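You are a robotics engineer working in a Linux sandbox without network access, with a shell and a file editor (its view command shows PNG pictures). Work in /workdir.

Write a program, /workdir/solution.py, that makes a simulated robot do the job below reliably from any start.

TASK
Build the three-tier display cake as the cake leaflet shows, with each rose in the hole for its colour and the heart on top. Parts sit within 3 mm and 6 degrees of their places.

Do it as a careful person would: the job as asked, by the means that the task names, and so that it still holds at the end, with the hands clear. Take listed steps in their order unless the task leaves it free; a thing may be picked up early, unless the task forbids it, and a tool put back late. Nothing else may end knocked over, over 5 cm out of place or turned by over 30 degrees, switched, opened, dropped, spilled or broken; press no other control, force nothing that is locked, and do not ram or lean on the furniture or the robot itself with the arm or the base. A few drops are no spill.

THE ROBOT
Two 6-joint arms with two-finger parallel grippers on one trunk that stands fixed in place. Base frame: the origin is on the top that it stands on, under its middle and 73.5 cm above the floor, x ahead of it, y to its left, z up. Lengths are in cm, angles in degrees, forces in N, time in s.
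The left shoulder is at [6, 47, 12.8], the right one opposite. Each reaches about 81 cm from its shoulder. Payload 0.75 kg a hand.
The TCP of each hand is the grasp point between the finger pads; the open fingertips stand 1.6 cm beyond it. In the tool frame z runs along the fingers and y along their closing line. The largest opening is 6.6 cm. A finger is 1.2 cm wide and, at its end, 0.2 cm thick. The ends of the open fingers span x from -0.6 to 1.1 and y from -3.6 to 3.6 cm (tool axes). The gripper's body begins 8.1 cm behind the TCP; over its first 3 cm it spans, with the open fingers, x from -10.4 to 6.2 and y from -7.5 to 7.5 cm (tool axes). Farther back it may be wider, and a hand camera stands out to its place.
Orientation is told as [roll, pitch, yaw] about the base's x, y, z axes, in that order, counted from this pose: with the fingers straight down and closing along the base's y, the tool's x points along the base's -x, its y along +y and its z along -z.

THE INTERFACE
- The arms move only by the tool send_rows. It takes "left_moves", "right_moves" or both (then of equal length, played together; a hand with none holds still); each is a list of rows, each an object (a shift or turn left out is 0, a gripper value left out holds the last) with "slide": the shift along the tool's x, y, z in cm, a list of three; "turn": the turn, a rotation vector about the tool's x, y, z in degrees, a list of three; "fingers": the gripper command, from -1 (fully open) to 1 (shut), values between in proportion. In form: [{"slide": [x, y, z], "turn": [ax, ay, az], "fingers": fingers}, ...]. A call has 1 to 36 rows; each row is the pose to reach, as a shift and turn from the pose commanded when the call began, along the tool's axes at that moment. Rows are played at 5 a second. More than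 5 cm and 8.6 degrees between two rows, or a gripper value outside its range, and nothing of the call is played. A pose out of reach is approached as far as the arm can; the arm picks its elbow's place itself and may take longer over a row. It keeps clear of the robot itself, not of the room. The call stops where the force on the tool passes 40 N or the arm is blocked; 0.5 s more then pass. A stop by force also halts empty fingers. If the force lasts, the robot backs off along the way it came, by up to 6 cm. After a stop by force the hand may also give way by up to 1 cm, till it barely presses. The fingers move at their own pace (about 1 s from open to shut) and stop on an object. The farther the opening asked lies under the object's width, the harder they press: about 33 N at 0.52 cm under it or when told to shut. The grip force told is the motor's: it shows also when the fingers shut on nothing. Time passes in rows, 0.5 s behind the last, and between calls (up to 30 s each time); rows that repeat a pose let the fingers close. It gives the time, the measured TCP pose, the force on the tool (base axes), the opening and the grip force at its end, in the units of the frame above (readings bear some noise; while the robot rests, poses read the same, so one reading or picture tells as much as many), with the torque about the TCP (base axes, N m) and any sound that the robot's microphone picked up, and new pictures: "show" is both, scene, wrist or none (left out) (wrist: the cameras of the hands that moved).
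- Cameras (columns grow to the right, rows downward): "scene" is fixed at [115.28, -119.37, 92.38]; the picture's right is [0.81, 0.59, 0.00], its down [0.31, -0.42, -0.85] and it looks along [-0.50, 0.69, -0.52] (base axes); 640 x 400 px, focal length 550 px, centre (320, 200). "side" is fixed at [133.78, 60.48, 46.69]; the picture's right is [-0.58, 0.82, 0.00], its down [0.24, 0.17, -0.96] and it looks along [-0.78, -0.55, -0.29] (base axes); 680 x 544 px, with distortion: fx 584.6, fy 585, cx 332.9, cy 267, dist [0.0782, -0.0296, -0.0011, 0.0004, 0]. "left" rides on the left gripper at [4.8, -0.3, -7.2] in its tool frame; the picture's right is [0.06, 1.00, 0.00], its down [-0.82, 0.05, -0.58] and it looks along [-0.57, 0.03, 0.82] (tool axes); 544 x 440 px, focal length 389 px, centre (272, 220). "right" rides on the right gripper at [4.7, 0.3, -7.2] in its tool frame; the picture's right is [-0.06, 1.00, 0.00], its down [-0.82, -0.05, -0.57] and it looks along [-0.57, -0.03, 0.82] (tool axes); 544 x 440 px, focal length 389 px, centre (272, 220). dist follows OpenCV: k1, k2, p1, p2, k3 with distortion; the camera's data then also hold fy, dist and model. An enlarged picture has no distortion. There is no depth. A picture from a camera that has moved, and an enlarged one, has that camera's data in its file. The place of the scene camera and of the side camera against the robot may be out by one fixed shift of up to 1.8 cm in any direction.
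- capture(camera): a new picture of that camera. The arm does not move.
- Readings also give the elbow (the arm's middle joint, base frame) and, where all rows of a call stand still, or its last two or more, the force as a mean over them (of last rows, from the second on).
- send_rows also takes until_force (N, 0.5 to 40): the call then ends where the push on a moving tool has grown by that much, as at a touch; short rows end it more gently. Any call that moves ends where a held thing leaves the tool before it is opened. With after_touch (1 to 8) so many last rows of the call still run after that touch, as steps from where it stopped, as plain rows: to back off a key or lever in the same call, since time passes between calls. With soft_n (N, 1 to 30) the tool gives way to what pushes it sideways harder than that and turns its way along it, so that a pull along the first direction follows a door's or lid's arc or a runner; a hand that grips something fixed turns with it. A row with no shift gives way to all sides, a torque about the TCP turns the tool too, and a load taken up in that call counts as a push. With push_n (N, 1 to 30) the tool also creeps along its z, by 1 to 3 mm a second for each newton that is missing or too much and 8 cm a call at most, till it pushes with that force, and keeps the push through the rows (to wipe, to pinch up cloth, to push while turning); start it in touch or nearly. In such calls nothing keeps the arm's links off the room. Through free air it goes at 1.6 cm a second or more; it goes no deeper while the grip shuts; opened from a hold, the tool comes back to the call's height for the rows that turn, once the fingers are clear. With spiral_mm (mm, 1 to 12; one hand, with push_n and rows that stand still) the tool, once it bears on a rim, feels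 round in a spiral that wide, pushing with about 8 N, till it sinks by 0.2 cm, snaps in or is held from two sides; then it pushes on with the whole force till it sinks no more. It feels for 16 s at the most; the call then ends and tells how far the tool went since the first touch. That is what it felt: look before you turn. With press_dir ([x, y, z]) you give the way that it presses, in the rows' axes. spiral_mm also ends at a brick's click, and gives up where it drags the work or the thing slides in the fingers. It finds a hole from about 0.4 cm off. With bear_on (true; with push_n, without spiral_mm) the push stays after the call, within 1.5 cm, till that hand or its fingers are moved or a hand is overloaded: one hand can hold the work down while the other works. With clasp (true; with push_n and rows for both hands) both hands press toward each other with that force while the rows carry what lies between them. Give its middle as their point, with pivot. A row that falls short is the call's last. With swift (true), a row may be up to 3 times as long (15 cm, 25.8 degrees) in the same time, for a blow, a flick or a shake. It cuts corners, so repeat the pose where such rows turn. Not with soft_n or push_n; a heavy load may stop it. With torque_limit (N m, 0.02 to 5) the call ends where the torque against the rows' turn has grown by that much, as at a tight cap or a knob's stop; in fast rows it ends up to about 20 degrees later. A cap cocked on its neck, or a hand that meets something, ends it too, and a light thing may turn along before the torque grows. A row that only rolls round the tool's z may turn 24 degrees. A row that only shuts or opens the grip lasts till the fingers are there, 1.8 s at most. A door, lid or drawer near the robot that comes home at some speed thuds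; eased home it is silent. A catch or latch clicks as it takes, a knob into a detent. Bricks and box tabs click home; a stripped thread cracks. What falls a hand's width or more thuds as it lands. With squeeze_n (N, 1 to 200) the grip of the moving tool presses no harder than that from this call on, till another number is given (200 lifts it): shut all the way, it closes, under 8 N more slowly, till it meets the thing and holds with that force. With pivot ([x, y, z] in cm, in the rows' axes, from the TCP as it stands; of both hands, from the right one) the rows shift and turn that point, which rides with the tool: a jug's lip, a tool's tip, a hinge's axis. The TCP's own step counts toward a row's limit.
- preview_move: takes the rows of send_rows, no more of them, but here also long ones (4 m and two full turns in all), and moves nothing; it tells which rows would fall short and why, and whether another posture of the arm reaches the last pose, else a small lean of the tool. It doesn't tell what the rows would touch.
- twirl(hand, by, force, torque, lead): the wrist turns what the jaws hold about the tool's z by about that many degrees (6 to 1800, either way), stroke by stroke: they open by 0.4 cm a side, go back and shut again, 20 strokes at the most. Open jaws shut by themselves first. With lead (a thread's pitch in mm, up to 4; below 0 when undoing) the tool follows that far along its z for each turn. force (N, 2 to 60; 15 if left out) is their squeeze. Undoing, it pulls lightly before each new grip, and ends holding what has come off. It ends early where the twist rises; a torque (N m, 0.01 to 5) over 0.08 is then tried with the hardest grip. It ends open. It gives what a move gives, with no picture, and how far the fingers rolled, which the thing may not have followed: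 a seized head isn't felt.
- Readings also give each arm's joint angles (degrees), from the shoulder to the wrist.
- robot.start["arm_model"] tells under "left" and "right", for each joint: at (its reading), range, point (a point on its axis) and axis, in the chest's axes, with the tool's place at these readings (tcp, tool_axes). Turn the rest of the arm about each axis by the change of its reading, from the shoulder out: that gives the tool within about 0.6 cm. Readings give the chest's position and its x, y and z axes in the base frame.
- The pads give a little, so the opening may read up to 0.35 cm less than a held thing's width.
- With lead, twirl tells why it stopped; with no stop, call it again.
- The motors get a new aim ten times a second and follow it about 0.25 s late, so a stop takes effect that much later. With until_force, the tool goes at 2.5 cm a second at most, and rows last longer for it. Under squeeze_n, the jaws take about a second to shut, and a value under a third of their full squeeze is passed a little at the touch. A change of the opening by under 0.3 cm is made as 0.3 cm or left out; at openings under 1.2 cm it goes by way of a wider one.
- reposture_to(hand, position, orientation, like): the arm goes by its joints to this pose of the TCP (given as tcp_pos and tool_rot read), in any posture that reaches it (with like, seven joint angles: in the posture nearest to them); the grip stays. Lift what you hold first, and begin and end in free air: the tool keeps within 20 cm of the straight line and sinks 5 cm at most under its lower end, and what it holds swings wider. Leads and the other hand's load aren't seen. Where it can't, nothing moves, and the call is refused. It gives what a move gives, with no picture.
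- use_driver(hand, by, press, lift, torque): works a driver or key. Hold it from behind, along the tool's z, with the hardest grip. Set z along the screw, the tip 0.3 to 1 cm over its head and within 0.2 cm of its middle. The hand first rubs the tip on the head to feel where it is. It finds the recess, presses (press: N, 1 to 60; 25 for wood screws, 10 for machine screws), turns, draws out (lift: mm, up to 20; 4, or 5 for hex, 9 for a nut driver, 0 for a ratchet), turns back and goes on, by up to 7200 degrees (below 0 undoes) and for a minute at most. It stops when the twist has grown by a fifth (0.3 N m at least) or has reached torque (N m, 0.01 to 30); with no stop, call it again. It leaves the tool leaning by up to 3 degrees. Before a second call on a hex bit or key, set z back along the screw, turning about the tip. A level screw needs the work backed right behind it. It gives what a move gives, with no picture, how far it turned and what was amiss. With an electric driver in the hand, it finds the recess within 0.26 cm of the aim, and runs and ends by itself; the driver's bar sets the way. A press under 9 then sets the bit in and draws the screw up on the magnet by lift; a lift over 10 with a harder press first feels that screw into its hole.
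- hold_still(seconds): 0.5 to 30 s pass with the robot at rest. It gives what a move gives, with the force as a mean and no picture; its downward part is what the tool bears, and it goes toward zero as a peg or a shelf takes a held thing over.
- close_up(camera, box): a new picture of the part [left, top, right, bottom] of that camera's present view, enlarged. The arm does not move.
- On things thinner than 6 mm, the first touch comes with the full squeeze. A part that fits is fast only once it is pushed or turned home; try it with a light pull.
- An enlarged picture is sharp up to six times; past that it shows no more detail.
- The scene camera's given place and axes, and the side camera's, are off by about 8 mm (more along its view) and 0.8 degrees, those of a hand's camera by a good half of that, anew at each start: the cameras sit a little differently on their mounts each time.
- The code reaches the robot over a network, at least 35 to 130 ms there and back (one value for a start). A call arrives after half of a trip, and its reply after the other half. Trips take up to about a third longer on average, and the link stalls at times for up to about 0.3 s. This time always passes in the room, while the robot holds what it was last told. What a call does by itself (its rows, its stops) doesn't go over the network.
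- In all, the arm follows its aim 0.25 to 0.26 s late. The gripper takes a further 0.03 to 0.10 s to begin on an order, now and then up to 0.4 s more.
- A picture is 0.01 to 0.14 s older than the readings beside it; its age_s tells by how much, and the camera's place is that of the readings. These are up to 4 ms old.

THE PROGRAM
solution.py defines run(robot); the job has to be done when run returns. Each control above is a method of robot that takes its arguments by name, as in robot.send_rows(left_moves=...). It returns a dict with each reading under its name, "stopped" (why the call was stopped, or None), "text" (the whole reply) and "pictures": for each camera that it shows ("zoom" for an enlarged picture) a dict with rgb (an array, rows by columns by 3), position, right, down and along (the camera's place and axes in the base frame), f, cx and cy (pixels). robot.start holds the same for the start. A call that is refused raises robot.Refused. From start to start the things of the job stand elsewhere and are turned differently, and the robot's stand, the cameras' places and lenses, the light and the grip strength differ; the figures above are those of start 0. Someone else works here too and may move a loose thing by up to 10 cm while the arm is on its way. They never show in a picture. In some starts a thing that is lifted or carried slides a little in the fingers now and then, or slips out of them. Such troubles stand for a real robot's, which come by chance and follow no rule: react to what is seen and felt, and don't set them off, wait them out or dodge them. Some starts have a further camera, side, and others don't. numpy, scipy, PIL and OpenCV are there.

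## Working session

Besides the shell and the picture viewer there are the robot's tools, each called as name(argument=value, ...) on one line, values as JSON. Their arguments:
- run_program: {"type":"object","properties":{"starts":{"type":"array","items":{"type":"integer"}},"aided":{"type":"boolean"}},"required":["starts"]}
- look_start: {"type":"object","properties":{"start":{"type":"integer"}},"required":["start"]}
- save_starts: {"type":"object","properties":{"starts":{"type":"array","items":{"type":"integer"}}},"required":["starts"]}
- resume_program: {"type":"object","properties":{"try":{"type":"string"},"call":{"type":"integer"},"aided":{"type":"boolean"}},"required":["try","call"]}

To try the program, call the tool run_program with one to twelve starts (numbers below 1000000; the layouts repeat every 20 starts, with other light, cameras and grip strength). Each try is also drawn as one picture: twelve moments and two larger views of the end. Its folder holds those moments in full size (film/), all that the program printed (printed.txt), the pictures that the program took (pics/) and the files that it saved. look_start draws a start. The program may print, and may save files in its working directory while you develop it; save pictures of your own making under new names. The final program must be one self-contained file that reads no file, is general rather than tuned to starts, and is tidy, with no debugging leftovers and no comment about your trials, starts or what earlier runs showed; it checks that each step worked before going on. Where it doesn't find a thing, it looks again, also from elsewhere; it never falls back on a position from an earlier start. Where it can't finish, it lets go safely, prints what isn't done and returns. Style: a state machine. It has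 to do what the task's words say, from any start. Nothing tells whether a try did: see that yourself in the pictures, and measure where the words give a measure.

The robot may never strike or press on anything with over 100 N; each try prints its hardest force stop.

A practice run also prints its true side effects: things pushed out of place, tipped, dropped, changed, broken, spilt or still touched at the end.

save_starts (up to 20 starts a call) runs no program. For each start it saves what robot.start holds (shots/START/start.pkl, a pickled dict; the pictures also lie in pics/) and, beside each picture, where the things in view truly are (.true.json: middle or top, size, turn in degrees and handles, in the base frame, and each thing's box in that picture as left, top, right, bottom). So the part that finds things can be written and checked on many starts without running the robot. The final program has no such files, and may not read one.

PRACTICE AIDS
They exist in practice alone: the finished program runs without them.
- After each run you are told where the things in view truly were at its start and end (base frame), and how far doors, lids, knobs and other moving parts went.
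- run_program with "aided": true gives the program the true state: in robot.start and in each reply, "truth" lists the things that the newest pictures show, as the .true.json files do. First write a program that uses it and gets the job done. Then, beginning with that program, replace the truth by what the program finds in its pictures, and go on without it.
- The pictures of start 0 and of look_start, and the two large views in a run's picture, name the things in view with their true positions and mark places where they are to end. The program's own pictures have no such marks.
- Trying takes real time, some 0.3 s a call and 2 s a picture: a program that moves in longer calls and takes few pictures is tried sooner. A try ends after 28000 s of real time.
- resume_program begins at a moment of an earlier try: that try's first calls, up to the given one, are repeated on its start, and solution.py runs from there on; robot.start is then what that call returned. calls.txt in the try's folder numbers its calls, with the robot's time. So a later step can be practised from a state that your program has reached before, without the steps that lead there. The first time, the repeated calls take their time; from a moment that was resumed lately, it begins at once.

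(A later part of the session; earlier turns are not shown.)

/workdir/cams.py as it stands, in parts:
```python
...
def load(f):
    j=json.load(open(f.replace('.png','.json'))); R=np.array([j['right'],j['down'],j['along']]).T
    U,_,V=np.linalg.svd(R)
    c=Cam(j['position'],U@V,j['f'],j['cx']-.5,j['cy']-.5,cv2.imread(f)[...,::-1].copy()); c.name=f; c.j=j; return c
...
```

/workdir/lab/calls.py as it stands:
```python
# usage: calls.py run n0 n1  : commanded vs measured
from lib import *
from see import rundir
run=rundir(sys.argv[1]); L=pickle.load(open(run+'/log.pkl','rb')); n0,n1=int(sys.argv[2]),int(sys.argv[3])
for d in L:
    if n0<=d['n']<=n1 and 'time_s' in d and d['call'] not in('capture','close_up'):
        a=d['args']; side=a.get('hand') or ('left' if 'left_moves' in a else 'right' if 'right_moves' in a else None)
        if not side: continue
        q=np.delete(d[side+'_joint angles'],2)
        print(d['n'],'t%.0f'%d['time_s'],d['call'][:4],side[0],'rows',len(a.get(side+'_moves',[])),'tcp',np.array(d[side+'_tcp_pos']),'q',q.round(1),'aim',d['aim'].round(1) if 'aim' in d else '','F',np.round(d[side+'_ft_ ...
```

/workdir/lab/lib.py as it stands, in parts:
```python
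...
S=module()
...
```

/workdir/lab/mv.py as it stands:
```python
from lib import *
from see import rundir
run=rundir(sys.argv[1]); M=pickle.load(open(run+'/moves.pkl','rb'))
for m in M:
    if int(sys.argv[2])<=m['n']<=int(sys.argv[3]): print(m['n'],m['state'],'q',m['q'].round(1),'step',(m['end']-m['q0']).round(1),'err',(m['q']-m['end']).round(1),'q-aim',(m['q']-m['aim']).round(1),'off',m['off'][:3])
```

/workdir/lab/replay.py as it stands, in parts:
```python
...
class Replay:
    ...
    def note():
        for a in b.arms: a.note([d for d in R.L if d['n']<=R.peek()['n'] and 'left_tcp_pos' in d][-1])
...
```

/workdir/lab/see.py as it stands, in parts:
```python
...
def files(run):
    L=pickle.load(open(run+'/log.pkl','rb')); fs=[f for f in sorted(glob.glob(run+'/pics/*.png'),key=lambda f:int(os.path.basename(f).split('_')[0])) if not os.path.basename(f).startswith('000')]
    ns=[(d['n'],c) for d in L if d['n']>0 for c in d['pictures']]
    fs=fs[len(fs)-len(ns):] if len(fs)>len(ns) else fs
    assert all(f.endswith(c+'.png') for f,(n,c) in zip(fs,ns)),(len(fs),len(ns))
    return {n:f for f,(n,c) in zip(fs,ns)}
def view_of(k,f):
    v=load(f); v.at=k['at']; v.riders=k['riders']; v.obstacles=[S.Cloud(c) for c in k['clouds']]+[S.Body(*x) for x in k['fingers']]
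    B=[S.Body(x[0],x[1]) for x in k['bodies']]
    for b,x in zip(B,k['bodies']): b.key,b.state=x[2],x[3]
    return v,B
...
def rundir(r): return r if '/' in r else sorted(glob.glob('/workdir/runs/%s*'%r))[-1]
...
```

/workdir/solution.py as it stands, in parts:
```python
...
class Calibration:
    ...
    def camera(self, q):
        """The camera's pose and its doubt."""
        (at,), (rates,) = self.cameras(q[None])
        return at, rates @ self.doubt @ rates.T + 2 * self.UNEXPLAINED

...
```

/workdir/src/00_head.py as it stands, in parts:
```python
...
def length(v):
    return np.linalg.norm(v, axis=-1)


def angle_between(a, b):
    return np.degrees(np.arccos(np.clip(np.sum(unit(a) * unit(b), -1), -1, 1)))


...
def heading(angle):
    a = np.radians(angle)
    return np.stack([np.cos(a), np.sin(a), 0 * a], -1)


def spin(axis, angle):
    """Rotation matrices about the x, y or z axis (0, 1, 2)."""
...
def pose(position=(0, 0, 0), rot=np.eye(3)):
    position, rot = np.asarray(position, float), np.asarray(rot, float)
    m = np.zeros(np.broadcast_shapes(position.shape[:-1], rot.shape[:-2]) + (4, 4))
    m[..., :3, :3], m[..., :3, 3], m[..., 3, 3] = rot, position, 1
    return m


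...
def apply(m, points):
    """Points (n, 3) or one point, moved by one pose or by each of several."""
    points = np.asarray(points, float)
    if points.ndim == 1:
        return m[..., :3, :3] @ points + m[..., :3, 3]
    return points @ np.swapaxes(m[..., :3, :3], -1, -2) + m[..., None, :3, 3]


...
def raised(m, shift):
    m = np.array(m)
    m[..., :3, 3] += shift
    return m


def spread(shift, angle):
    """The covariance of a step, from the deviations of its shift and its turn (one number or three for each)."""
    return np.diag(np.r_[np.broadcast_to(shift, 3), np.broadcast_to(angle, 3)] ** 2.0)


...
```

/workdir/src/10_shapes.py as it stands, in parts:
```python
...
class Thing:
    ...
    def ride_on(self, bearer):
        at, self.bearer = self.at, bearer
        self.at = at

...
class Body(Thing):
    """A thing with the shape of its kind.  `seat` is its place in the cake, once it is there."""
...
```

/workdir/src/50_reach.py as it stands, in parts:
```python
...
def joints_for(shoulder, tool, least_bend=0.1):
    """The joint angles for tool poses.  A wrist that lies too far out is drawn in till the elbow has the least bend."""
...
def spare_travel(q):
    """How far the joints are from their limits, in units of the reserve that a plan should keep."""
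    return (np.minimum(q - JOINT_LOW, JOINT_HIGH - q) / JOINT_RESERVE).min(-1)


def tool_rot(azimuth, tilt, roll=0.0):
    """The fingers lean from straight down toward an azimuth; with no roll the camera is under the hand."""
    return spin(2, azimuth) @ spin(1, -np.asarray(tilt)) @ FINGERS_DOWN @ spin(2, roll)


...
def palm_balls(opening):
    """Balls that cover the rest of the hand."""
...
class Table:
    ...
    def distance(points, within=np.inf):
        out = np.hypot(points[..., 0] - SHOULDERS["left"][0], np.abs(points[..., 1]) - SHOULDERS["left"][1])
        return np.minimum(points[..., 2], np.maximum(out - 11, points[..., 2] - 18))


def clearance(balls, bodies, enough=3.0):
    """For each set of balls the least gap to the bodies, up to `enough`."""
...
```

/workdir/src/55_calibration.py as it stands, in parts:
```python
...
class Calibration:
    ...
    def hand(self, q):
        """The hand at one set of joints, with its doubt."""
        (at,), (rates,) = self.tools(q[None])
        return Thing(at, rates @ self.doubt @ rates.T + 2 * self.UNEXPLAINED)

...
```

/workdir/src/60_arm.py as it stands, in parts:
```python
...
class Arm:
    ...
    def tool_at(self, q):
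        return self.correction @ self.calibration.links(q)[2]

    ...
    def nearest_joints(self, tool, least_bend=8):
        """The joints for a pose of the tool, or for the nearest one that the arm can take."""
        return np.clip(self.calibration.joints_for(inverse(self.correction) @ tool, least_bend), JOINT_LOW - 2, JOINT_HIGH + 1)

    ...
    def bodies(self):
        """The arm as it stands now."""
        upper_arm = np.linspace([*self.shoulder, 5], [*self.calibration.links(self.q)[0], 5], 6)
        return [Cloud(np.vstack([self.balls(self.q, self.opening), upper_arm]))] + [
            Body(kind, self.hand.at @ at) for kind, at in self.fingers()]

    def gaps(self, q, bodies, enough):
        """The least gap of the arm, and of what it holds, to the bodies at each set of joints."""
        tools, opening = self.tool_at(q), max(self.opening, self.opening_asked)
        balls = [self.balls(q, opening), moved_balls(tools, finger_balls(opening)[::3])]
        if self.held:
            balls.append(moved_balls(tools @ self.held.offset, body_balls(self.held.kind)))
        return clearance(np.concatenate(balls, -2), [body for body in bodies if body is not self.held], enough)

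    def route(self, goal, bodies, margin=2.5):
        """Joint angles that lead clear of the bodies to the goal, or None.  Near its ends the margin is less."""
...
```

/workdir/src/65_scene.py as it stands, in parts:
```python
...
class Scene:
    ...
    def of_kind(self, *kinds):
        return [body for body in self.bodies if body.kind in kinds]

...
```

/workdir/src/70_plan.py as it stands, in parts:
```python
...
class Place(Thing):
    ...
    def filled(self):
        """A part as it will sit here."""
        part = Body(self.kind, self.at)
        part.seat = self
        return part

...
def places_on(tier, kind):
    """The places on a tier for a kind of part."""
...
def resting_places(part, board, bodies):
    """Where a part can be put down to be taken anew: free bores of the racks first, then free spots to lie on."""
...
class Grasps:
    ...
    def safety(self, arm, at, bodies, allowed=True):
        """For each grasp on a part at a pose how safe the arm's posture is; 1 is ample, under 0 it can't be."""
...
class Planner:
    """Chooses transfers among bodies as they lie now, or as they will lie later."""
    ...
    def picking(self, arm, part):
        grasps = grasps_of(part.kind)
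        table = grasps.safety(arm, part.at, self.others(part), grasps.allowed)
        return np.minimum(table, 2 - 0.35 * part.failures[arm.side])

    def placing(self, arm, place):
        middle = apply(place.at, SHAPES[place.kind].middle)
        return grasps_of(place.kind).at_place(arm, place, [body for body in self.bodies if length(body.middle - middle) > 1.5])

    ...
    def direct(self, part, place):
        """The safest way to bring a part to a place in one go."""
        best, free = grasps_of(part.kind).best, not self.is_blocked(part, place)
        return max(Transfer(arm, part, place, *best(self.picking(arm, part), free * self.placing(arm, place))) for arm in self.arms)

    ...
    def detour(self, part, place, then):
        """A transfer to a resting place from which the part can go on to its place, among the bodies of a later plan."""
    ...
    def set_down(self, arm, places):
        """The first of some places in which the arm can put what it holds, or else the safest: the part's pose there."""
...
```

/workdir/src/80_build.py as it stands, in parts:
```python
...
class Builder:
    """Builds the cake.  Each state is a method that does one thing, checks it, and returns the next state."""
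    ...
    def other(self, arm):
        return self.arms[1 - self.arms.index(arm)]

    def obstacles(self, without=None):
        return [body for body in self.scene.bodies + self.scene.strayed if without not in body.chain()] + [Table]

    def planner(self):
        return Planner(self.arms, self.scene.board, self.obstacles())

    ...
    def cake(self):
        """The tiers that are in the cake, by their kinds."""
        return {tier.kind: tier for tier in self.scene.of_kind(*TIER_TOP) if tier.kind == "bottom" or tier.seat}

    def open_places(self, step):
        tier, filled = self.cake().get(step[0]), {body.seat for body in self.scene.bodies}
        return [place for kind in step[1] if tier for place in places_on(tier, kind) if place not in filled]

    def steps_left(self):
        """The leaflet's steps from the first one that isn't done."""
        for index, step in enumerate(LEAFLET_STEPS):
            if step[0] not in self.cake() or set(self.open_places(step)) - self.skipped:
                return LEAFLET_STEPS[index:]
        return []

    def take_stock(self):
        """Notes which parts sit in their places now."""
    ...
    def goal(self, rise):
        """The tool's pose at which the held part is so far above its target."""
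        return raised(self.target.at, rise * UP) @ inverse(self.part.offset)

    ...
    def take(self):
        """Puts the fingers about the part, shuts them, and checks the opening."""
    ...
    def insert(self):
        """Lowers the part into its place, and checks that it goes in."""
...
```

```bash
cd /workdir && cat > lab/at.py <<'E'
"""rebuilds the Builder as it was after a look: at(run,n)"""
from see import *
class Fake:
    Refused=KeyError
def at(run,n):
    run=rundir(run); L=pickle.load(open(run+'/log.pkl','rb')); K=pickle.load(open(run+'/looks.pkl','rb')); ST=pickle.load(open(run+'/states.pkl','rb')); F=files(run)
    s=[s for s in ST if s['n']<=n][-1]; k=[k for k in K if k['n']<=n][-1]; d=[d for d in L if d['n']<=n and 'left_tcp_pos' in d][-1]
    R=Fake(); R.start=dict(d,pictures=s['pics']); b=S.Builder(R)
    for a,x in zip(b.arms,s['arms']):
        a.calibration.take(x['values']); a.calibration.doubt=x['doubt']; a.calibration.sightings=x['sightings']; a.__dict__.update(x['attrs']); a.note(d); a.opening_asked=a.opening
    sc=b.scene; sc.camera.at,sc.camera.doubt=s['camera']; sc.bodies=[S.Body(x[0],x[1],S.spread(.05,1)) for x in k['bodies']]; sc.board=sc.bodies[0]; b.foreseen=s['foreseen']
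    for x,y in zip(sc.bodies,k['bodies']):
        if y[3]=='held': a=min(b.arms,key=lambda a:S.length(a.hand.middle-x.middle)); x.ride_on(a.hand); a.held=b.part=x; b.arm=a
    b.take_stock(); b.truth=next((d['truth'] for d in L[::-1] if d['n']<=n and d.get('truth')),None)
    def views(*ns):
        V=[view_of(k,F[k['n']])[0] for k in K if k['n'] in ns]
        return V
    b.views=views; return b
E
cat > /tmp/s.py <<'E'
import sys; sys.path.insert(0,'/workdir/lab')
from at import *
def explain(b,goal):
    a=b.arm; B=b.obstacles()+b.other(a).bodies()
    print('q',a.q.round(),'goal',goal.round(),'tool',a.hand.middle,a.tool_at(goal)[:3,3],'gaps',a.gaps(np.array([a.q,goal]),B,2.5),'route',[a.route(goal,B) is not None for _ in range(3)])
    for q in (a.q,goal):
        tool,inw=a.tool_at(q),-S.heading(q[0]); O=a.joints_for(np.array([S.raised(tool,r*S.UP+k*inw) for r,k in S.LIFTS]))
        print('  spare',S.spare_travel(O).round(1),'gaps',a.gaps(O,B,2.5).round(1),[min(B,key=lambda x:a.gaps(o[None],[x],2.5)[0]).kind for o in [q,*O]])
    q=np.linspace(a.q,goal,9); print('  line',a.gaps(q,B,2.5).round(1),S.angle_between((a.tool_at(q)@a.held.offset)[:,:3,2],S.UP).round())
for run,n,spot in(('020_start152',57,[24.75,-24.21,1.34]),('020_start158',63,[26.1,-23.21,1.34]),('020_start152',652,None),('020_start164',665,None)):
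    b=at(run,n)
    if spot: P=[min(S.resting_places(b.part,b.scene.board,b.obstacles(b.part)),key=lambda p:S.length(p.middle-spot))]
    else: P=b.open_places(('middle',('top',)))
    b.target=b.planner().set_down(b.arm,P); b.place=P[0]; print(run,P[0].middle)
    if b.target: explain(b,b.arm.nearest_joints(b.goal(b.place.sunk+1.8)))
E
python3 /tmp/s.py
```

```text
020_start152 [ 24.75 -24.21   1.34]
q [  26.   37.   65.    7.   83. -156.] goal [ 73.  -0. 150. -97.  38. 127.] tool [ 51.01 -24.42   6.99] [ 26.87 -22.85   4.1 ] gaps [1.88 1.19] route [False, False, False]
  spare [ 1.8  1.9  1.8  1.9  2.   1.9 -0.3] gaps [2.5 2.5 2.5 2.5 2.5 2.5 2.5] ['board', 'board', 'board', 'board', 'board', 'board', 'board', 'board']
  spare [1.4 1.6 1.2 1.7 1.9 2.5 3.4] gaps [1.  1.  1.9 2.5 2.5 2.5 2.5] ['leaflet', 'leaflet', 'leaflet', 'table', 'board', 'board', 'board', 'board']
  line [ 1.9  0.8  0.6  0.7  1.   1.3  0.8 -0.8  1.2] [132. 141. 157. 163. 146. 125. 107.  95.  90.]
020_start158 [ 26.1  -23.21   1.34]
q [22. 30. 77.  3. 67. 19.] goal [  72.   -1.  153. -104.   42.  135.] tool [ 55.3  -26.24   7.24] [ 27.82 -21.88   4.43] gaps [1.62 1.36] route [False, False, False]
  spare [4.5 4.1 5.  4.2 4.2 3.8 2.2] gaps [2.5 2.5 2.5 2.5 2.5 2.5 2.5] ['board', 'board', 'board', 'board', 'board', 'board', 'board', 'board']
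  spare [1.1 1.3 0.8 1.4 1.6 2.2 3.2] gaps [0.7 0.7 2.5 2.5 2.5 2.5 2.5] ['leaflet', 'leaflet', 'leaflet', 'table', 'board', 'board', 'board', 'board']
  line [ 1.6  0.4 -0.1 -0.2  0.2 -0.7 -0.1 -0.9  1.4] [134. 131. 124. 115. 106.  99.  94.  91.  90.]
020_start152 [43.35  0.74 20.11]
q [ -7.   3. 116. -16.  93. 152.] goal [-64.  29.  49.  44.  81. -67.] tool [29.34 36.88 11.23] [42.95  0.73 29.41] gaps [2.41 1.24] route [False, False, False]
  spare [ 2.4  2.6  2.5  2.   0.5 -1.4 -3.6] gaps [2.5 2.5 2.5 2.5 2.5 2.5 2.5] ['board', 'board', 'board', 'board', 'board', 'board', 'board', 'board']
  spare [ 1.5 -0.7  1.9 -0.7 -0.7 -0.7 -0.7] gaps [ 2.5 -0.3  2.5  1.5  2.5  2.5  2.5] ['pillar', 'board', 'leaflet', 'board', 'leaflet', 'board', 'board', 'board']
  line [2.4 2.5 2.5 2.5 2.5 2.5 2.5 0.4 1.2] [16. 32. 49. 60. 64. 58. 44. 24.  0.]
020_start164 [43.91 -0.37 20.05]
q [-29.  12. 104.  -9.  97. 151.] goal [-65.  27.  53.  38.  62. -51.] tool [30.44 32.5  11.32] [43.5  -0.12 29.49] gaps [2.36 1.22] route [False, False, True]
  spare [ 2.5  2.6  2.6  1.6  0.2 -1.5 -3.8] gaps [2.5 2.5 2.5 2.5 2.5 2.5 2.5] ['board', 'board', 'board', 'board', 'board', 'board', 'board', 'board']
  spare [ 1.9  0.6  2.3 -0.7 -0.7 -0.7 -0.7] gaps [2.5 2.5 2.5 2.5 2.5 2.5 2.5] ['pillar', 'board', 'board', 'board', 'board', 'board', 'board', 'board']
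  line [ 2.4  2.4  2.5  2.5  2.5  2.5  2.5 -0.8  1.2] [16. 35. 50. 59. 61. 54. 40. 22.  0.]
```

```bash
cd /workdir && awk '/^\[42 /,/^\[57 /' runs/020_start142/trace.txt | cut -c1-220; awk '/^\[168 /,/^\[182 /' runs/020_start142/trace.txt | cut -c1-220; awk '/^\[330 /,/^\[347 /' runs/020_start142/trace.txt | cut -c1-220; python3 lab/mv.py 020_start142 43 54; python3 lab/calls.py 020_start142 174 179;  python3 lab/calls.py 020_start142 338 343; awk '/^\[520 /,/^\[533 /' runs/020_start152/trace.txt | cut -c1-220; grep -B8 "yellow d 0.98" runs/020_start152/trace.txt | cut -c1-200
```

```text
[42 t75 cpu25] choose RESUME 42
The right arm takes a pink rose to a better spot.
[42 t75 cpu27] approach pink [67.55 -0.7   3.04] axis [-0.01  0.    1.  ] tool z [ 0.53  0.77 -0.36] y [-0.46  0.62  0.64] -> [39.18 -8.16  2.54] safety 0.15 w 2.6
   look [44, 45] r fit 0.74 hand 0.03/0.0 | part a 0.78 d[ 0.01 -0.01 -0.04] 0
[45 t81 cpu28] take
   look [47, 48] r fit 0.44 hand 0.04/0.1 | part a 0.61 d[0.01 0.01 0.  ] 0
The fingers stopped at 0.07 cm, not at about 2.6 cm.
[52 t92 cpu29] release
[53 t95 cpu29] withdraw
   REFIT pink d 4.02 176 fit 0.00 -> 0.64 cpu 0.5 [55, 56]
   look [55, 56] r fit 0.16 hand 0.00/0.0 | part a 0.64 d[-2.39  3.14  3.98] 176 | to place [25.85 10.82  2.81] tilt 93.6
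[57 t100 cpu30] choose RESUME 57
[168 t248 cpu67] choose RESUME 168
The left arm takes a heart to a better spot.
[168 t248 cpu71] approach heart [59.99 17.87  1.92] axis [ 0.86 -0.49 -0.12] tool z [ 0.34 -0.2  -0.92] y [ 0.5   0.87 -0.  ] -> [58.5  20.49  1.91] safety 1.01 w 4.5
   look [170, 171] l fit 0.68 hand 0.03/0.1 | part a 0.75 d[ 0.    0.   -0.01] 0
[171 t253 cpu72] take
   look [173, 174] l fit 0.66 hand 0.02/0.0 | part a 0.73 d[-0.  0. -0.] 0
[177 t262 cpu72] lift
   STOP 178 stopped in row 7 (left hand): the held thing left the tool; the commanded pose is now the measured one
In state lift: the left arm: stopped in row 7 (left hand): the held thing left the tool; the commanded pose is now the measured one
[178 t265 cpu72] recover
The heart is not where it was.
   look [181, 182] l fit 0.63 hand 0.01/0.1
[182 t267 cpu73] choose
[330 t463 cpu105] choose RESUME 330
The left arm takes a heart to a better spot.
[330 t463 cpu107] approach heart [60.16 17.79  1.86] axis [ 0.86  0.49 -0.12] tool z [ 0.34  0.2  -0.92] y [-0.5   0.87  0.01] -> [57.97 17.84  1.91] safety 0.83 w 4.5
   look [334, 335] l fit 0.72 hand 0.02/0.1 | part a 0.75 d[ 0.03 -0.01  0.  ] 0
[335 t475 cpu108] take
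   look [337, 338] l fit 0.72 hand 0.04/0.0 | part a 0.74 d[ 0.   -0.    0.04] 0
   STOP 342 stopped in row 5 (left hand): the held thing left the tool; the commanded pose is now the measured one
In state take: the left arm: stopped in row 5 (left hand): the held thing left the tool; the commanded pose is now the measured one
[342 t486 cpu109] recover
   REFIT heart d 1.01 12 fit 0.06 -> 0.78 cpu 0.6 [345, 346]
   look [345, 346] l fit 0.63 hand 0.04/0.1 | part a 0.78 d[-0.17  1.57 -0.05] 12
[347 t492 cpu110] choose RESUME 347
43 approach q [ 29.3  57.5  47.7  72.1  26.7 -33.3] step [-19.8  35.9 -14.3  78.4 -88.  -31.4] err [-0.2 -0.2  0.3  0.1 -0.  -0.4] q-aim [-0.2  0.5  0.6 -0.2  0.2 -0.1] off [ 0.09 -0.21  0.09]
46 take q [ 29.3  61.8  44.8  75.7  27.3 -37.1] step [ 0.   4.2 -2.6  4.1  0.4 -4.3] err [ 0.   0.1 -0.2 -0.4  0.1  0.5] q-aim [ 0.   0.7  1.  -0.7  0.   0.7] off [-0.02  0.06  0.04]
49 take q [ 30.3  67.9  35.   67.1  26.2 -27.5] step [  1.1   6.3 -10.2  -8.8  -0.8   9.6] err [-0.1 -0.2  0.4  0.2 -0.3 -0. ] q-aim [-0.4  0.6  1.5  0.1 -0.  -0.3] off [ 0.13 -0.19 -0.02]
50 take q [ 30.3  67.8  34.8  67.7  26.5 -27.8] step [ 0.   0.   0.   0.5  0.5 -0.4] err [ 0.1 -0.1 -0.1 -0.  -0.2  0.1] q-aim [ 0.   1.2  0.8 -0.4 -0.4  0.5] off [0.06 0.05 0.22]
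51 take q [ 30.3  68.1  34.3  66.1  27.  -26.6] step [ 0.   0.   0.  -1.1  0.3  0.5] err [-0.   0.2 -0.5 -0.5  0.3  0.8] q-aim [-0.1  1.5  0.4 -0.5 -0.   0.6] off [0.02 0.03 0.04]
54 withdraw q [ 29.6  58.1  46.8  72.2  26.8 -33.8] step [ -0.9 -10.4  12.9   5.4  -0.1  -6.2] err [ 0.2  0.5 -0.3  0.  -0.1 -0.3] q-aim [ 0.4  2.4  0.2 -0.5 -0.3  0.4] off [-0.07  0.18 -0.45]
175 t258 send l rows 4 tcp [62.19 16.9   3.45] q [27.1 48.  55.1  4.5 52.6 -2.8] aim  F [-3.  2.  0.] w 6.48  ["left joints allow a turn about the tool's z of"]
176 t259 send l rows 3 tcp [62.11 16.85  3.46] q [27.1 48.1 55.   4.7 52.8 -3. ] aim  F [ 2. -1. -0.] w 6.48  ["left joints allow a turn about the tool's z of"]
177 t263 send l rows 7 tcp [62.04 16.91  3.43] q [27.1 48.1 55.   4.7 53.1 -3.2] aim  F [ 1. -0. -0.] w 4.39  ['left_mean force', 'right_mean force', "left joints allow a turn about the tool's z of"]
178 t265 send l rows 7 tcp [62.   16.94  7.17] q [27.  46.6 50.4  4.4 59.9 -2.9] aim  F [-0. -1. -2.] w 3.25 stopped in row 7 (left hand): the held thing left the tool; the commanded pose is now the measured one ["left joints allow a turn about the tool's z of", 'stopped in row 7 (left hand)']
179 t267 send l rows 7 tcp [61.99 16.87 12.49] q [27.  46.  41.1  4.4 69.6 -2.7] aim  F [-5.  2. -2.] w 0.0  ["left joints allow a turn about the tool's z of"]
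339 t481 send l rows 4 tcp [62.28 18.21  3.2 ] q [ 32.5  59.8  31.9 -17.8  76.7  65.9] aim  F [-4.  4.  0.] w 6.49  ["left joints allow a turn about the tool's z of"]
340 t482 send l rows 3 tcp [62.16 18.3   2.93] q [ 32.5  59.7  32.7 -18.   76.5  65.7] aim  F [ 4. -3.  3.] w 6.51  ["left joints allow a turn about the tool's z of"]
341 t483 send l rows 3 tcp [62.11 18.34  2.94] q [ 32.5  59.7  32.6 -18.   76.8  65.6] aim  F [ 3. -2.  2.] w 6.48  ["left joints allow a turn about the tool's z of"]
342 t486 send l rows 7 tcp [62.28 18.21  3.97] q [ 32.6  59.3  31.6 -18.2  77.3  65.7] aim  F [-5.  3. -1.] w 1.7 stopped in row 5 (left hand): the held thing left the tool; the commanded pose is now the measured one ['left_mean force', 'right_mean force', "left joints allow a turn about the tool's z of", 'stopped in row 5 (left hand)']
343 t489 send l rows 7 tcp [60.62 17.1   7.83] q [ 34.4  56.1  30.4 -18.1  82.4  65.3] aim  F [ 0. -0. -1.] w 1.7  ["left joints allow a turn about the tool's z of"]
[512 t747 cpu150] align
   look [518, 519] r fit 0.71 hand 0.03/0.2 | part a 0.57 d[-0.1  -0.02  0.04] 3 | to target [-0.04 -0.03  0.92] tilt 2.7
   look [524, 525] r fit 0.73 hand 0.02/0.1 | part a 0.61 d[ 0.01 -0.01 -0.02] 0 | to target [-0.02 -0.02  0.95] tilt 1.0
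[525 t762 cpu152] insert
   look [527, 528] r fit 0.69 hand 0.05/0.2 | part a 0.43 d[-0.02 -0.02 -0.04] 1 | to target [-0.01  0.04  0.1 ] tilt 2.3
[528 t764 cpu152] release
[529 t767 cpu152] withdraw
   look [531, 532] r fit 0.72 hand 0.02/0.2 | part a 0.56 d[ 0.02  0.09 -0.05] 0 | to place [0.01 0.13 0.04] tilt 2.4
   REFIT yellow d 0.98 74 fit 0.56 -> 0.81 cpu 0.7 [531, 532]
```

```bash
cd /workdir && python3 lab/see.py 020_start142 47 48 55 56 173 337 cols=3 k=0.9 && cp v/a.png v/b.png && python3 lab/see.py 020_start152 531 532 net=1 cols=4 k=0.7
```

```text
(no output)
```

View /workdir/v/b.png

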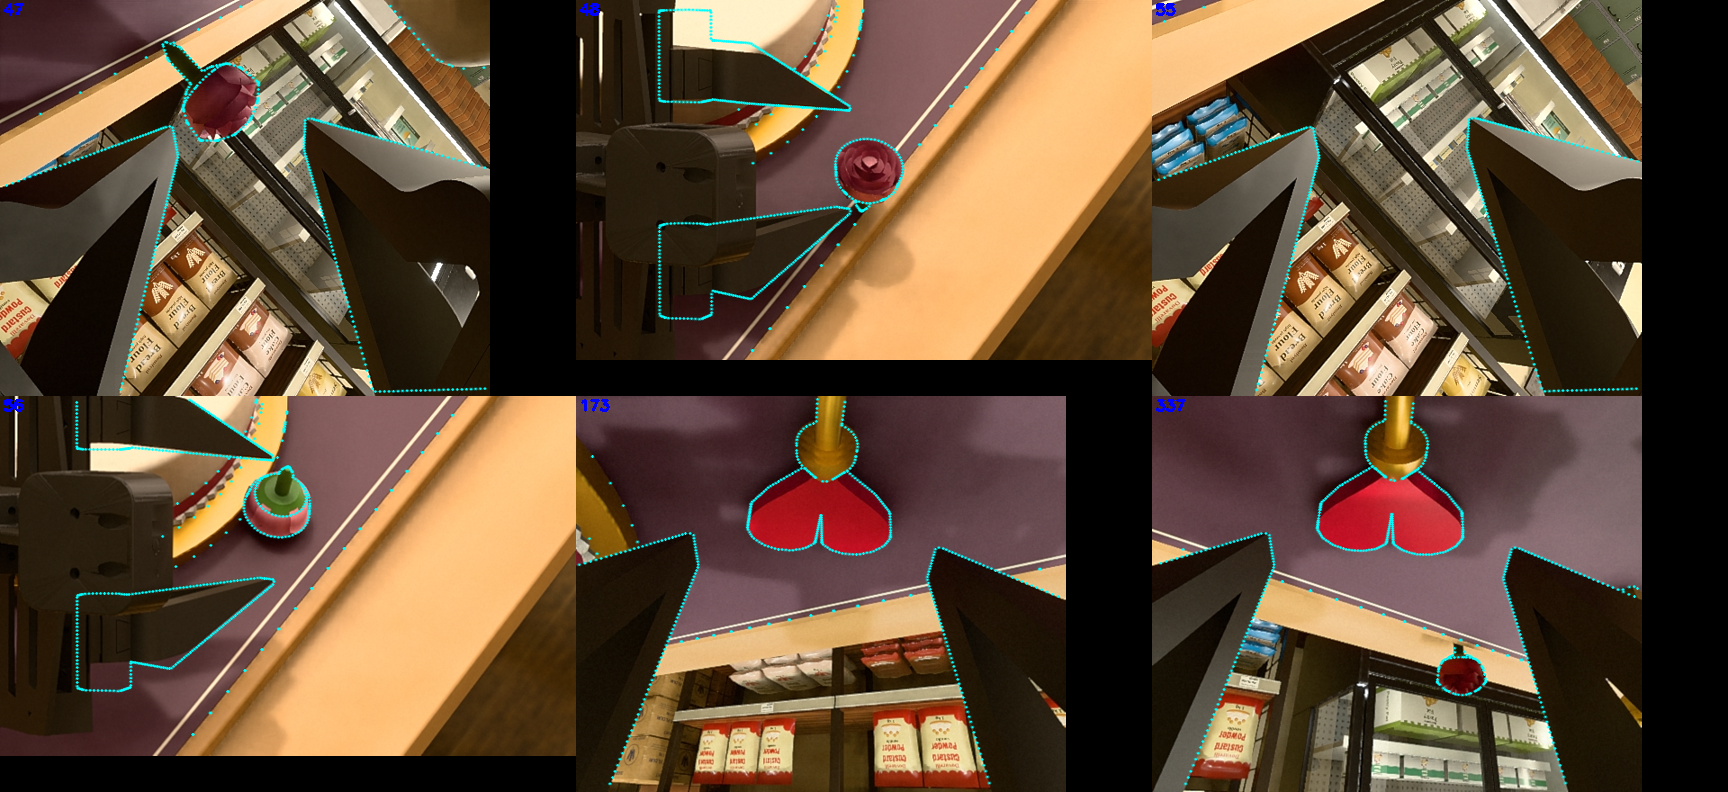

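View /workdir/v/a.png

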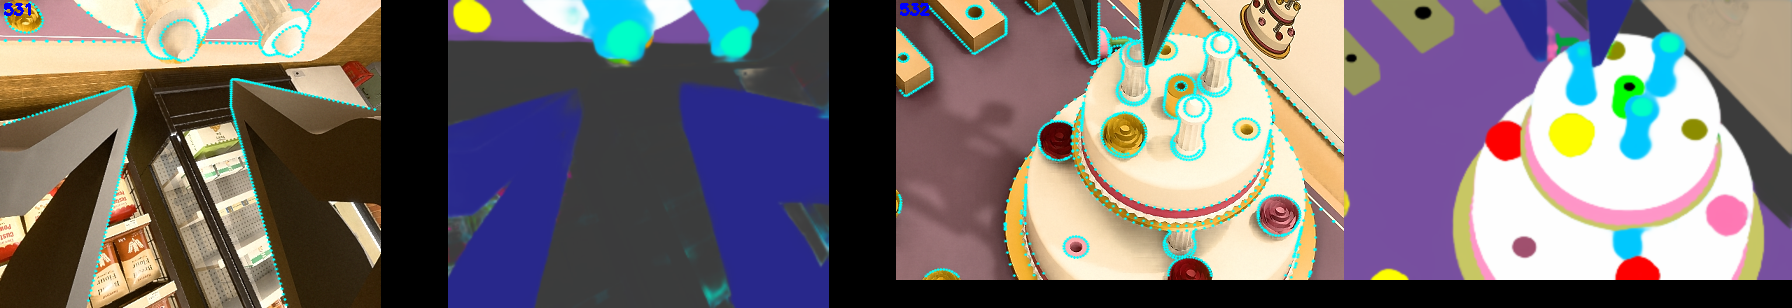

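```bash
cd /workdir && cat > /tmp/s.py <<'E'
import sys; sys.path.insert(0,'/workdir/lab')
from at import *
st=pickle.load(open(glob.glob('/workdir/shots/*/start.pkl')[0],'rb')); m=st['arm_model']['right']; print([j['range'] for j in (m['joints'] if 'joints' in m else m)] if not isinstance(m,dict) or 'joints' in m else m.keys())
b=at('020_start142',45); part=min(b.scene.of_kind('pink'),key=lambda p:S.length(p.middle-[68,-1,3])); B=b.obstacles(part); print(part.middle,b.cake()['bottom'].middle,[a.calibration.values[6:9] for a in b.arms])
for a in b.arms:
  for lean in(-40,-30,-20,-10,0,10,20,30,40):
    sp,ti=np.meshgrid(np.arange(0,360,3.),np.r_[-np.arange(46,70,2.),np.arange(46,84,2.)]); sp,ti=sp.ravel(),ti.ravel()
    T=S.pose(part.at[:3,3],S.spin(2,sp))@S.pose([0,0,2.9-abs(lean)*.009],S.spin(0,lean)@S.tool_rot(0*ti,ti))@S.pose(-S.PAD)
    q=a.joints_for(T); s=S.spare_travel(q); k=s>0
    if not k.any(): continue
    T,q,s=T[k],q[k],s[k]; g=S.clearance(a.balls(q,3.2),B,3); m=np.minimum(s,(g+.3)/1.3); i=m.argmax()
    balls=a.balls(q[i],3.2); worst=min(((x.distance(balls[:,:3])-balls[:,3]).min(),x.kind,(x.distance(balls[:,:3])-balls[:,3]).argmin()) for x in B)
    print(a.side,lean,'safety %.2f'%m[i],'tilt',ti[k][i],'spin',sp[k][i],'q',q[i].round(),'gap %.2f'%g[i],worst[1],S.palm_balls(3.2)[worst[2]] if worst[2]<len(S.palm_balls(3.2)) else 'forearm')
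E
python3 /tmp/s.py; cat /tmp/l20.txt
```

```text
dict_keys(['at', 'range', 'point', 'axis', 'slides', 'tcp', 'tool_axes'])
[67.54 -0.7   3.  ] [53.05  2.45  4.14] [array([-0.13,  0.16, -0.04]), array([-0.92,  0.32, -0.05])]
left -40 safety -0.19 tilt 64.0 spin 330.0 q [-33.  67.  39. -74.  12.  32.] gap -0.55 bottom [  4.    0.  -10.    1.2]
left -30 safety -0.20 tilt -56.0 spin 117.0 q [ -35.   69.   30.  -24.   21. -121.] gap -0.56 bottom [-0.7  6.  -9.7  1.9]
left -20 safety -0.22 tilt 74.0 spin 312.0 q [-31.  69.  37. -94.  20.  76.] gap -0.59 bottom [ 1.9 -4.6 -5.3  1.2]
left -10 safety -0.22 tilt 74.0 spin 309.0 q [-31.  69.  37. -90.  20.  82.] gap -0.59 bottom [ 1.9 -4.6 -5.3  1.2]
left 0 safety -0.18 tilt 74.0 spin 306.0 q [-31.  69.  37. -88.  20.  91.] gap -0.53 bottom [ 1.9 -4.6 -5.3  1.2]
left 10 safety -0.22 tilt 74.0 spin 303.0 q [-31.  69.  37. -90.  20. 103.] gap -0.59 bottom [ 1.  -6.  -9.7  1.9]
left 20 safety -0.22 tilt 74.0 spin 300.0 q [-31.  69.  37. -93.  21. 117.] gap -0.59 bottom [ 1.  -4.  -9.7  1.9]
left 30 safety -0.20 tilt -56.0 spin 156.0 q [-36.  68.  31. -19.  20. 163.] gap -0.56 bottom [-6.6  1.1 -9.1  1.4]
left 40 safety -0.19 tilt 64.0 spin 288.0 q [-32.  69.  33. -73.  21. 119.] gap -0.55 bottom [-0.7 -6.  -9.7  1.9]
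right -40 safety -0.19 tilt 64.0 spin 36.0 q [ 43.  68.  36. -74.  25.  42.] gap -0.55 bottom [ 1.   4.  -9.7  1.9]
right -30 safety -0.20 tilt -56.0 spin 183.0 q [ 41.  69.  29. -39.  29. -96.] gap -0.56 bottom [-6.6 -1.1 -9.1  1.4]
right -20 safety -0.22 tilt 74.0 spin 24.0 q [ 43.  68.  39. -93.  25.  83.] gap -0.59 bottom [ 1.   4.  -9.7  1.9]
right -10 safety -0.22 tilt 74.0 spin 21.0 q [ 43.  68.  39. -89.  25.  90.] gap -0.59 bottom [ 1.   6.  -9.7  1.9]
right 0 safety -0.18 tilt 74.0 spin 18.0 q [ 43.  68.  39. -88.  25.  99.] gap -0.53 bottom [ 1.9  4.6 -5.3  1.2]
right 10 safety -0.22 tilt 74.0 spin 15.0 q [ 43.  68.  39. -89.  25. 110.] gap -0.59 bottom [ 1.9  4.6 -5.3  1.2]
right 20 safety -0.22 tilt 74.0 spin 12.0 q [ 43.  68.  39. -92.  26. 124.] gap -0.59 bottom [  0.    0.  -13.5   3.8]
right 30 safety -0.15 tilt 54.0 spin 27.0 q [33. 69. 26. 25. 30. 10.] gap -0.50 bottom [ 1.9  3.2 -5.3  1.2]
right 40 safety 0.08 tilt 58.0 spin 30.0 q [ 31.  68.  34.  54.  25. -12.] gap -0.19 bottom [ 1.9  3.2 -5.3  1.2]
```

```bash
cd /workdir && cat > /tmp/s.py <<'E'
import sys; sys.path.insert(0,'/workdir/lab')
from at import *
st=pickle.load(open(glob.glob('/workdir/shots/*/start.pkl')[0],'rb')); print(st['arm_model']['right']['range'])
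for n in(88,116):
    b=at('020_start142',n); P=b.planner(); steps=b.steps_left(); heart=b.scene.of_kind('heart')[0]
    cake,tiers=[x for x in P.bodies if x not in P.loose],b.cake()
    for tier,kinds in steps:
        places=[p for k in kinds for p in S.places_on(tiers[tier],k)]
        if kinds==('heart',): break
        placed=[p.filled() for p in places]; cake+=placed; tiers|={x.kind:x for x in placed}
    then=S.Planner(b.arms,b.scene.board,cake); t=then.direct(heart,places[0]); d=P.detour(heart,places[0],then); G=S.grasps_of('heart'); a=b.arms[0]
    print(n,'heart',heart.middle,heart.at[:3,:3].T.ravel(),'direct',t.safety,t.grasp,'detour',d.safety,d.place.at[:3,:3].T.ravel(),S.apply(d.place.at,heart.shape.middle))
    pl=then.placing(a,places[0]); rows=np.flatnonzero(pl.max(1)>0); T=[(g.width,g.short,g.lean,t) for g in S.GRIPS['heart'] for t in g.tilts]
    for r in rows: print('  ',T[r],'place %.2f pick now %.2f at rest %.2f'%(pl[r].max(),then.picking(a,heart)[r].max(),G.safety(a,d.place.at,cake,G.allowed)[r].max()))
E
python3 /tmp/s.py
```

```text
[[-175.0, 175.0], [-104.0, 70.0], [0.0, 0.0], [2.0, 178.0], [-175.0, 175.0], [-105.0, 126.0], [-175.0, 175.0]]
88 heart [61.04 17.91  1.9 ] [-0.12 -0.   -0.99 -0.01  1.   -0.    0.99  0.01 -0.12] direct 0.5378681800465889 (np.int64(72), np.int64(0)) detour 1.0579230535309385 [ 0.   -0.   -1.    0.5   0.87 -0.    0.87 -0.5   0.  ] [60.02 17.84  1.91]
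   (0.62, 0, 0, -100) place 2.00 pick now -1.00 at rest -1.00
   (0.62, 0, 0, -80) place 2.00 pick now -1.00 at rest -1.00
   (0.62, 0, 0, -66) place 2.00 pick now -1.00 at rest -1.00
   (0.62, 0, 0, -57) place 2.00 pick now -1.00 at rest -1.00
   (0.62, 0, 0, -54) place 2.00 pick now -1.00 at rest -1.00
   (0.62, 0, 0, -45) place 0.58 pick now -1.00 at rest -1.00
   (0.62, 0, 0, 50) place 2.00 pick now -1.00 at rest -1.00
   (0.62, 0, 0, 56) place 2.00 pick now -1.00 at rest -1.00
   (0.62, 0, 0, 62) place 2.00 pick now -1.00 at rest -1.00
   (0.62, 0, 0, 68) place 2.00 pick now -1.00 at rest -1.00
   (0.62, 0, 0, 75) place 2.00 pick now -1.00 at rest -1.00
   (0.62, 0, 0, 82) place 2.00 pick now -1.00 at rest -1.00
   (0.62, 0, 0, 90) place 2.00 pick now -1.00 at rest -1.00
   (0.62, 0, 0, 105) place 1.70 pick now -1.00 at rest -1.00
   (0.62, 0, 0, 120) place 0.19 pick now -1.00 at rest -0.40
   (4.5, 0, 0, -100) place 2.00 pick now -0.72 at rest -1.00
   (4.5, 0, 0, -80) place 2.00 pick now -0.72 at rest -1.00
   (4.5, 0, 0, -66) place 2.00 pick now -0.91 at rest -1.00
   (4.5, 0, 0, -57) place 2.00 pick now -1.00 at rest -1.00
   (4.5, 0, 0, -54) place 2.00 pick now -1.00 at rest -1.00
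   (4.5, 0, 0, -45) place 0.33 pick now -1.00 at rest -1.00
   (4.5, 0, 0, 50) place 1.93 pick now -1.00 at rest -1.00
   (4.5, 0, 0, 56) place 2.00 pick now -1.00 at rest -1.00
   (4.5, 0, 0, 62) place 2.00 pick now -1.00 at rest -0.81
   (4.5, 0, 0, 68) place 2.00 pick now -0.90 at rest -0.72
   (4.5, 0, 0, 75) place 2.00 pick now -0.72 at rest -0.72
   (4.5, 0, 0, 82) place 2.00 pick now -0.72 at rest -0.72
   (4.5, 0, 0, 90) place 2.00 pick now -0.72 at rest -0.72
   (4.5, 0, 0, 105) place 2.00 pick now -0.72 at rest 0.50
   (4.5, 0, 0, 120) place 0.19 pick now -0.40 at rest 0.31
   (4.5, 0.45, 0, -100) place 2.00 pick now -0.72 at rest -1.00
   (4.5, 0.45, 0, -80) place 2.00 pick now -0.72 at rest -1.00
   (4.5, 0.45, 0, -66) place 2.00 pick now -0.83 at rest -1.00
   (4.5, 0.45, 0, -57) place 2.00 pick now -1.00 at rest -0.99
   (4.5, 0.45, 0, -54) place 2.00 pick now -1.00 at rest -1.00
   (4.5, 0.45, 0, -45) place 0.59 pick now -1.00 at rest -1.00
   (4.5, 0.45, 0, 50) place 2.00 pick now -1.00 at rest -1.00
   (4.5, 0.45, 0, 56) place 2.00 pick now -1.00 at rest -0.98
   (4.5, 0.45, 0, 62) place 2.00 pick now -1.00 at rest -0.73
   (4.5, 0.45, 0, 68) place 2.00 pick now -0.81 at rest -0.72
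   (4.5, 0.45, 0, 75) place 2.00 pick now -0.72 at rest -0.72
   (4.5, 0.45, 0, 82) place 2.00 pick now -0.72 at rest -0.72
   (4.5, 0.45, 0, 90) place 2.00 pick now -0.72 at rest -0.72
   (4.5, 0.45, 0, 105) place 2.00 pick now -0.72 at rest 1.33
   (4.5, 0.45, 0, 120) place 0.54 pick now 1.06 at rest 1.27
   (3.8, 0.45, 45, -100) place 0.87 pick now -0.72 at rest -0.72
   (3.8, 0.45, 45, -80) place 1.45 pick now -0.72 at rest -0.72
   (3.8, 0.45, 45, -66) place 1.60 pick now -0.72 at rest -0.72
   (3.8, 0.45, 45, -57) place 1.78 pick now -1.00 at rest -0.81
   (3.8, 0.45, 45, -54) place 1.85 pick now -1.00 at rest -0.95
   (3.8, 0.45, 45, -45) place 1.88 pick now -1.00 at rest -1.00
   (3.8, 0.45, 45, -35) place 1.86 pick now -1.00 at rest -1.00
   (3.8, 0.45, 45, -20) place 1.80 pick now -1.00 at rest -1.00
   (3.8, 0.45, 45, 15) place 1.10 pick now -1.00 at rest -1.00
   (3.8, 0.45, 45, 27) place 1.77 pick now -1.00 at rest -1.00
   (3.8, 0.45, 45, 36) place 1.72 pick now -1.00 at rest -1.00
   (3.8, 0.45, 45, 43) place 1.71 pick now -1.00 at rest -1.00
   (3.8, 0.45, 45, 50) place 1.73 pick now -1.00 at rest -1.00
   (3.8, 0.45, 45, 56) place 1.76 pick now -1.00 at rest -0.91
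   (3.8, 0.45, 45, 62) place 1.63 pick now -0.98 at rest -0.72
   (3.8, 0.45, 45, 68) place 1.52 pick now -0.73 at rest -0.72
   (3.8, 0.45, 45, 75) place 1.43 pick now -0.72 at rest -0.72
   (3.8, 0.45, 45, 82) place 1.38 pick now -0.72 at rest -0.72
   (3.8, 0.45, 45, 90) place 1.37 pick now -0.72 at rest -0.72
   (3.8, 0.45, 45, 105) place 0.83 pick now -0.72 at rest -0.02
   (3.8, 0.45, -45, -100) place 0.87 pick now -0.72 at rest -0.72
   (3.8, 0.45, -45, -80) place 1.45 pick now -0.72 at rest -0.72
   (3.8, 0.45, -45, -66) place 1.60 pick now -0.74 at rest -0.72
   (3.8, 0.45, -45, -57) place 1.78 pick now -1.00 at rest -0.78
   (3.8, 0.45, -45, -54) place 1.85 pick now -1.00 at rest -0.92
   (3.8, 0.45, -45, -45) place 1.88 pick now -1.00 at rest -1.00
   (3.8, 0.45, -45, -35) place 1.86 pick now -1.00 at rest -1.00
   (3.8, 0.45, -45, -20) place 1.84 pick now -1.00 at rest -1.00
   (3.8, 0.45, -45, 15) place 1.18 pick now -1.00 at rest -1.00
   (3.8, 0.45, -45, 27) place 1.77 pick now -1.00 at rest -1.00
   (3.8, 0.45, -45, 36) place 1.72 pick now -1.00 at rest -1.00
   (3.8, 0.45, -45, 43) place 1.71 pick now -1.00 at rest -1.00
   (3.8, 0.45, -45, 50) place 1.73 pick now -1.00 at rest -1.00
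   (3.8, 0.45, -45, 56) place 1.76 pick now -1.00 at rest -0.93
   (3.8, 0.45, -45, 62) place 1.63 pick now -0.90 at rest -0.72
   (3.8, 0.45, -45, 68) place 1.52 pick now -0.72 at rest -0.72
   (3.8, 0.45, -45, 75) place 1.43 pick now -0.72 at rest -0.72
   (3.8, 0.45, -45, 82) place 1.38 pick now -0.72 at rest -0.72
   (3.8, 0.45, -45, 90) place 1.37 pick now -0.72 at rest -0.72
   (3.8, 0.45, -45, 105) place 0.83 pick now -0.72 at rest 0.27
116 heart [60.07 17.71  1.92] [-0.11  0.06 -0.99  0.51  0.86 -0.    0.86 -0.5  -0.12] direct 0.5378681800464741 (np.int64(72), np.int64(0)) detour 1.1004735353685162 [ 0.   -0.   -1.    0.5   0.87 -0.    0.87 -0.5   0.  ] [60.02 17.84  1.91]
   (0.62, 0, 0, -100) place 2.00 pick now -1.00 at rest -1.00
   (0.62, 0, 0, -80) place 2.00 pick now -1.00 at rest -1.00
   (0.62, 0, 0, -66) place 2.00 pick now -1.00 at rest -1.00
   (0.62, 0, 0, -57) place 2.00 pick now -1.00 at rest -1.00
   (0.62, 0, 0, -54) place 2.00 pick now -1.00 at rest -1.00
   (0.62, 0, 0, -45) place 0.59 pick now -1.00 at rest -1.00
   (0.62, 0, 0, 50) place 2.00 pick now -1.00 at rest -1.00
   (0.62, 0, 0, 56) place 2.00 pick now -1.00 at rest -1.00
   (0.62, 0, 0, 62) place 2.00 pick now -1.00 at rest -1.00
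   (0.62, 0, 0, 68) place 2.00 pick now -1.00 at rest -1.00
   (0.62, 0, 0, 75) place 2.00 pick now -1.00 at rest -1.00
   (0.62, 0, 0, 82) place 2.00 pick now -1.00 at rest -1.00
   (0.62, 0, 0, 90) place 2.00 pick now -1.00 at rest -1.00
   (0.62, 0, 0, 105) place 1.70 pick now -1.00 at rest -1.00
   (0.62, 0, 0, 120) place 0.19 pick now -0.17 at rest -0.40
   (4.5, 0, 0, -100) place 2.00 pick now -0.97 at rest -1.00
   (4.5, 0, 0, -80) place 2.00 pick now -0.98 at rest -1.00
   (4.5, 0, 0, -66) place 2.00 pick now -0.96 at rest -1.00
   (4.5, 0, 0, -57) place 2.00 pick now -1.00 at rest -1.00
   (4.5, 0, 0, -54) place 2.00 pick now -1.00 at rest -1.00
   (4.5, 0, 0, -45) place 0.40 pick now -1.00 at rest -1.00
   (4.5, 0, 0, 50) place 1.95 pick now -1.00 at rest -1.00
   (4.5, 0, 0, 56) place 2.00 pick now -1.00 at rest -1.00
   (4.5, 0, 0, 62) place 2.00 pick now -1.00 at rest -0.81
   (4.5, 0, 0, 68) place 2.00 pick now -0.90 at rest -0.72
   (4.5, 0, 0, 75) place 2.00 pick now -0.72 at rest -0.72
   (4.5, 0, 0, 82) place 2.00 pick now -0.72 at rest -0.72
   (4.5, 0, 0, 90) place 2.00 pick now -0.72 at rest -0.72
   (4.5, 0, 0, 105) place 2.00 pick now -0.72 at rest 0.50
   (4.5, 0, 0, 120) place 0.19 pick now -0.35 at rest 0.31
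   (4.5, 0.45, 0, -100) place 2.00 pick now -0.98 at rest -1.00
   (4.5, 0.45, 0, -80) place 2.00 pick now -0.98 at rest -1.00
   (4.5, 0.45, 0, -66) place 2.00 pick now -0.96 at rest -1.00
   (4.5, 0.45, 0, -57) place 2.00 pick now -1.00 at rest -1.00
   (4.5, 0.45, 0, -54) place 2.00 pick now -1.00 at rest -1.00
   (4.5, 0.45, 0, -45) place 0.61 pick now -1.00 at rest -1.00
   (4.5, 0.45, 0, 50) place 2.00 pick now -1.00 at rest -1.00
   (4.5, 0.45, 0, 56) place 2.00 pick now -1.00 at rest -0.98
   (4.5, 0.45, 0, 62) place 2.00 pick now -1.00 at rest -0.73
   (4.5, 0.45, 0, 68) place 2.00 pick now -0.82 at rest -0.72
   (4.5, 0.45, 0, 75) place 2.00 pick now -0.72 at rest -0.72
   (4.5, 0.45, 0, 82) place 2.00 pick now -0.72 at rest -0.72
   (4.5, 0.45, 0, 90) place 2.00 pick now -0.72 at rest -0.72
   (4.5, 0.45, 0, 105) place 2.00 pick now -0.72 at rest 1.32
   (4.5, 0.45, 0, 120) place 0.54 pick now 1.10 at rest 1.28
   (3.8, 0.45, 45, -100) place 0.87 pick now -0.72 at rest -0.72
   (3.8, 0.45, 45, -80) place 1.45 pick now -0.72 at rest -0.72
   (3.8, 0.45, 45, -66) place 1.60 pick now -0.72 at rest -0.72
   (3.8, 0.45, 45, -57) place 1.78 pick now -1.00 at rest -0.81
   (3.8, 0.45, 45, -54) place 1.85 pick now -1.00 at rest -0.95
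   (3.8, 0.45, 45, -45) place 1.88 pick now -1.00 at rest -1.00
   (3.8, 0.45, 45, -35) place 1.86 pick now -1.00 at rest -1.00
   (3.8, 0.45, 45, -20) place 1.82 pick now -1.00 at rest -1.00
   (3.8, 0.45, 45, 15) place 1.13 pick now -1.00 at rest -1.00
   (3.8, 0.45, 45, 27) place 1.77 pick now -1.00 at rest -1.00
   (3.8, 0.45, 45, 36) place 1.72 pick now -1.00 at rest -1.00
   (3.8, 0.45, 45, 43) place 1.71 pick now -1.00 at rest -1.00
   (3.8, 0.45, 45, 50) place 1.73 pick now -1.00 at rest -1.00
   (3.8, 0.45, 45, 56) place 1.76 pick now -1.00 at rest -0.91
   (3.8, 0.45, 45, 62) place 1.63 pick now -0.93 at rest -0.72
   (3.8, 0.45, 45, 68) place 1.52 pick now -0.72 at rest -0.72
   (3.8, 0.45, 45, 75) place 1.43 pick now -0.72 at rest -0.72
   (3.8, 0.45, 45, 82) place 1.38 pick now -0.72 at rest -0.72
   (3.8, 0.45, 45, 90) place 1.37 pick now -0.72 at rest -0.72
   (3.8, 0.45, 45, 105) place 0.83 pick now -0.72 at rest -0.22
   (3.8, 0.45, -45, -100) place 0.87 pick now -0.72 at rest -0.72
   (3.8, 0.45, -45, -80) place 1.45 pick now -0.72 at rest -0.72
   (3.8, 0.45, -45, -66) place 1.60 pick now -0.72 at rest -0.72
   (3.8, 0.45, -45, -57) place 1.78 pick now -1.00 at rest -0.79
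   (3.8, 0.45, -45, -54) place 1.85 pick now -1.00 at rest -0.92
   (3.8, 0.45, -45, -45) place 1.88 pick now -1.00 at rest -1.00
   (3.8, 0.45, -45, -35) place 1.86 pick now -1.00 at rest -1.00
   (3.8, 0.45, -45, -20) place 1.87 pick now -1.00 at rest -1.00
   (3.8, 0.45, -45, 15) place 1.21 pick now -1.00 at rest -1.00
   (3.8, 0.45, -45, 27) place 1.77 pick now -1.00 at rest -1.00
   (3.8, 0.45, -45, 36) place 1.72 pick now -1.00 at rest -1.00
   (3.8, 0.45, -45, 43) place 1.71 pick now -1.00 at rest -1.00
   (3.8, 0.45, -45, 50) place 1.73 pick now -1.00 at rest -1.00
   (3.8, 0.45, -45, 56) place 1.76 pick now -1.00 at rest -0.93
   (3.8, 0.45, -45, 62) place 1.63 pick now -0.95 at rest -0.72
   (3.8, 0.45, -45, 68) place 1.52 pick now -0.72 at rest -0.72
   (3.8, 0.45, -45, 75) place 1.43 pick now -0.72 at rest -0.72
   (3.8, 0.45, -45, 82) place 1.38 pick now -0.72 at rest -0.72
   (3.8, 0.45, -45, 90) place 1.37 pick now -0.72 at rest -0.72
   (3.8, 0.45, -45, 105) place 0.83 pick now -0.72 at rest 0.31
```

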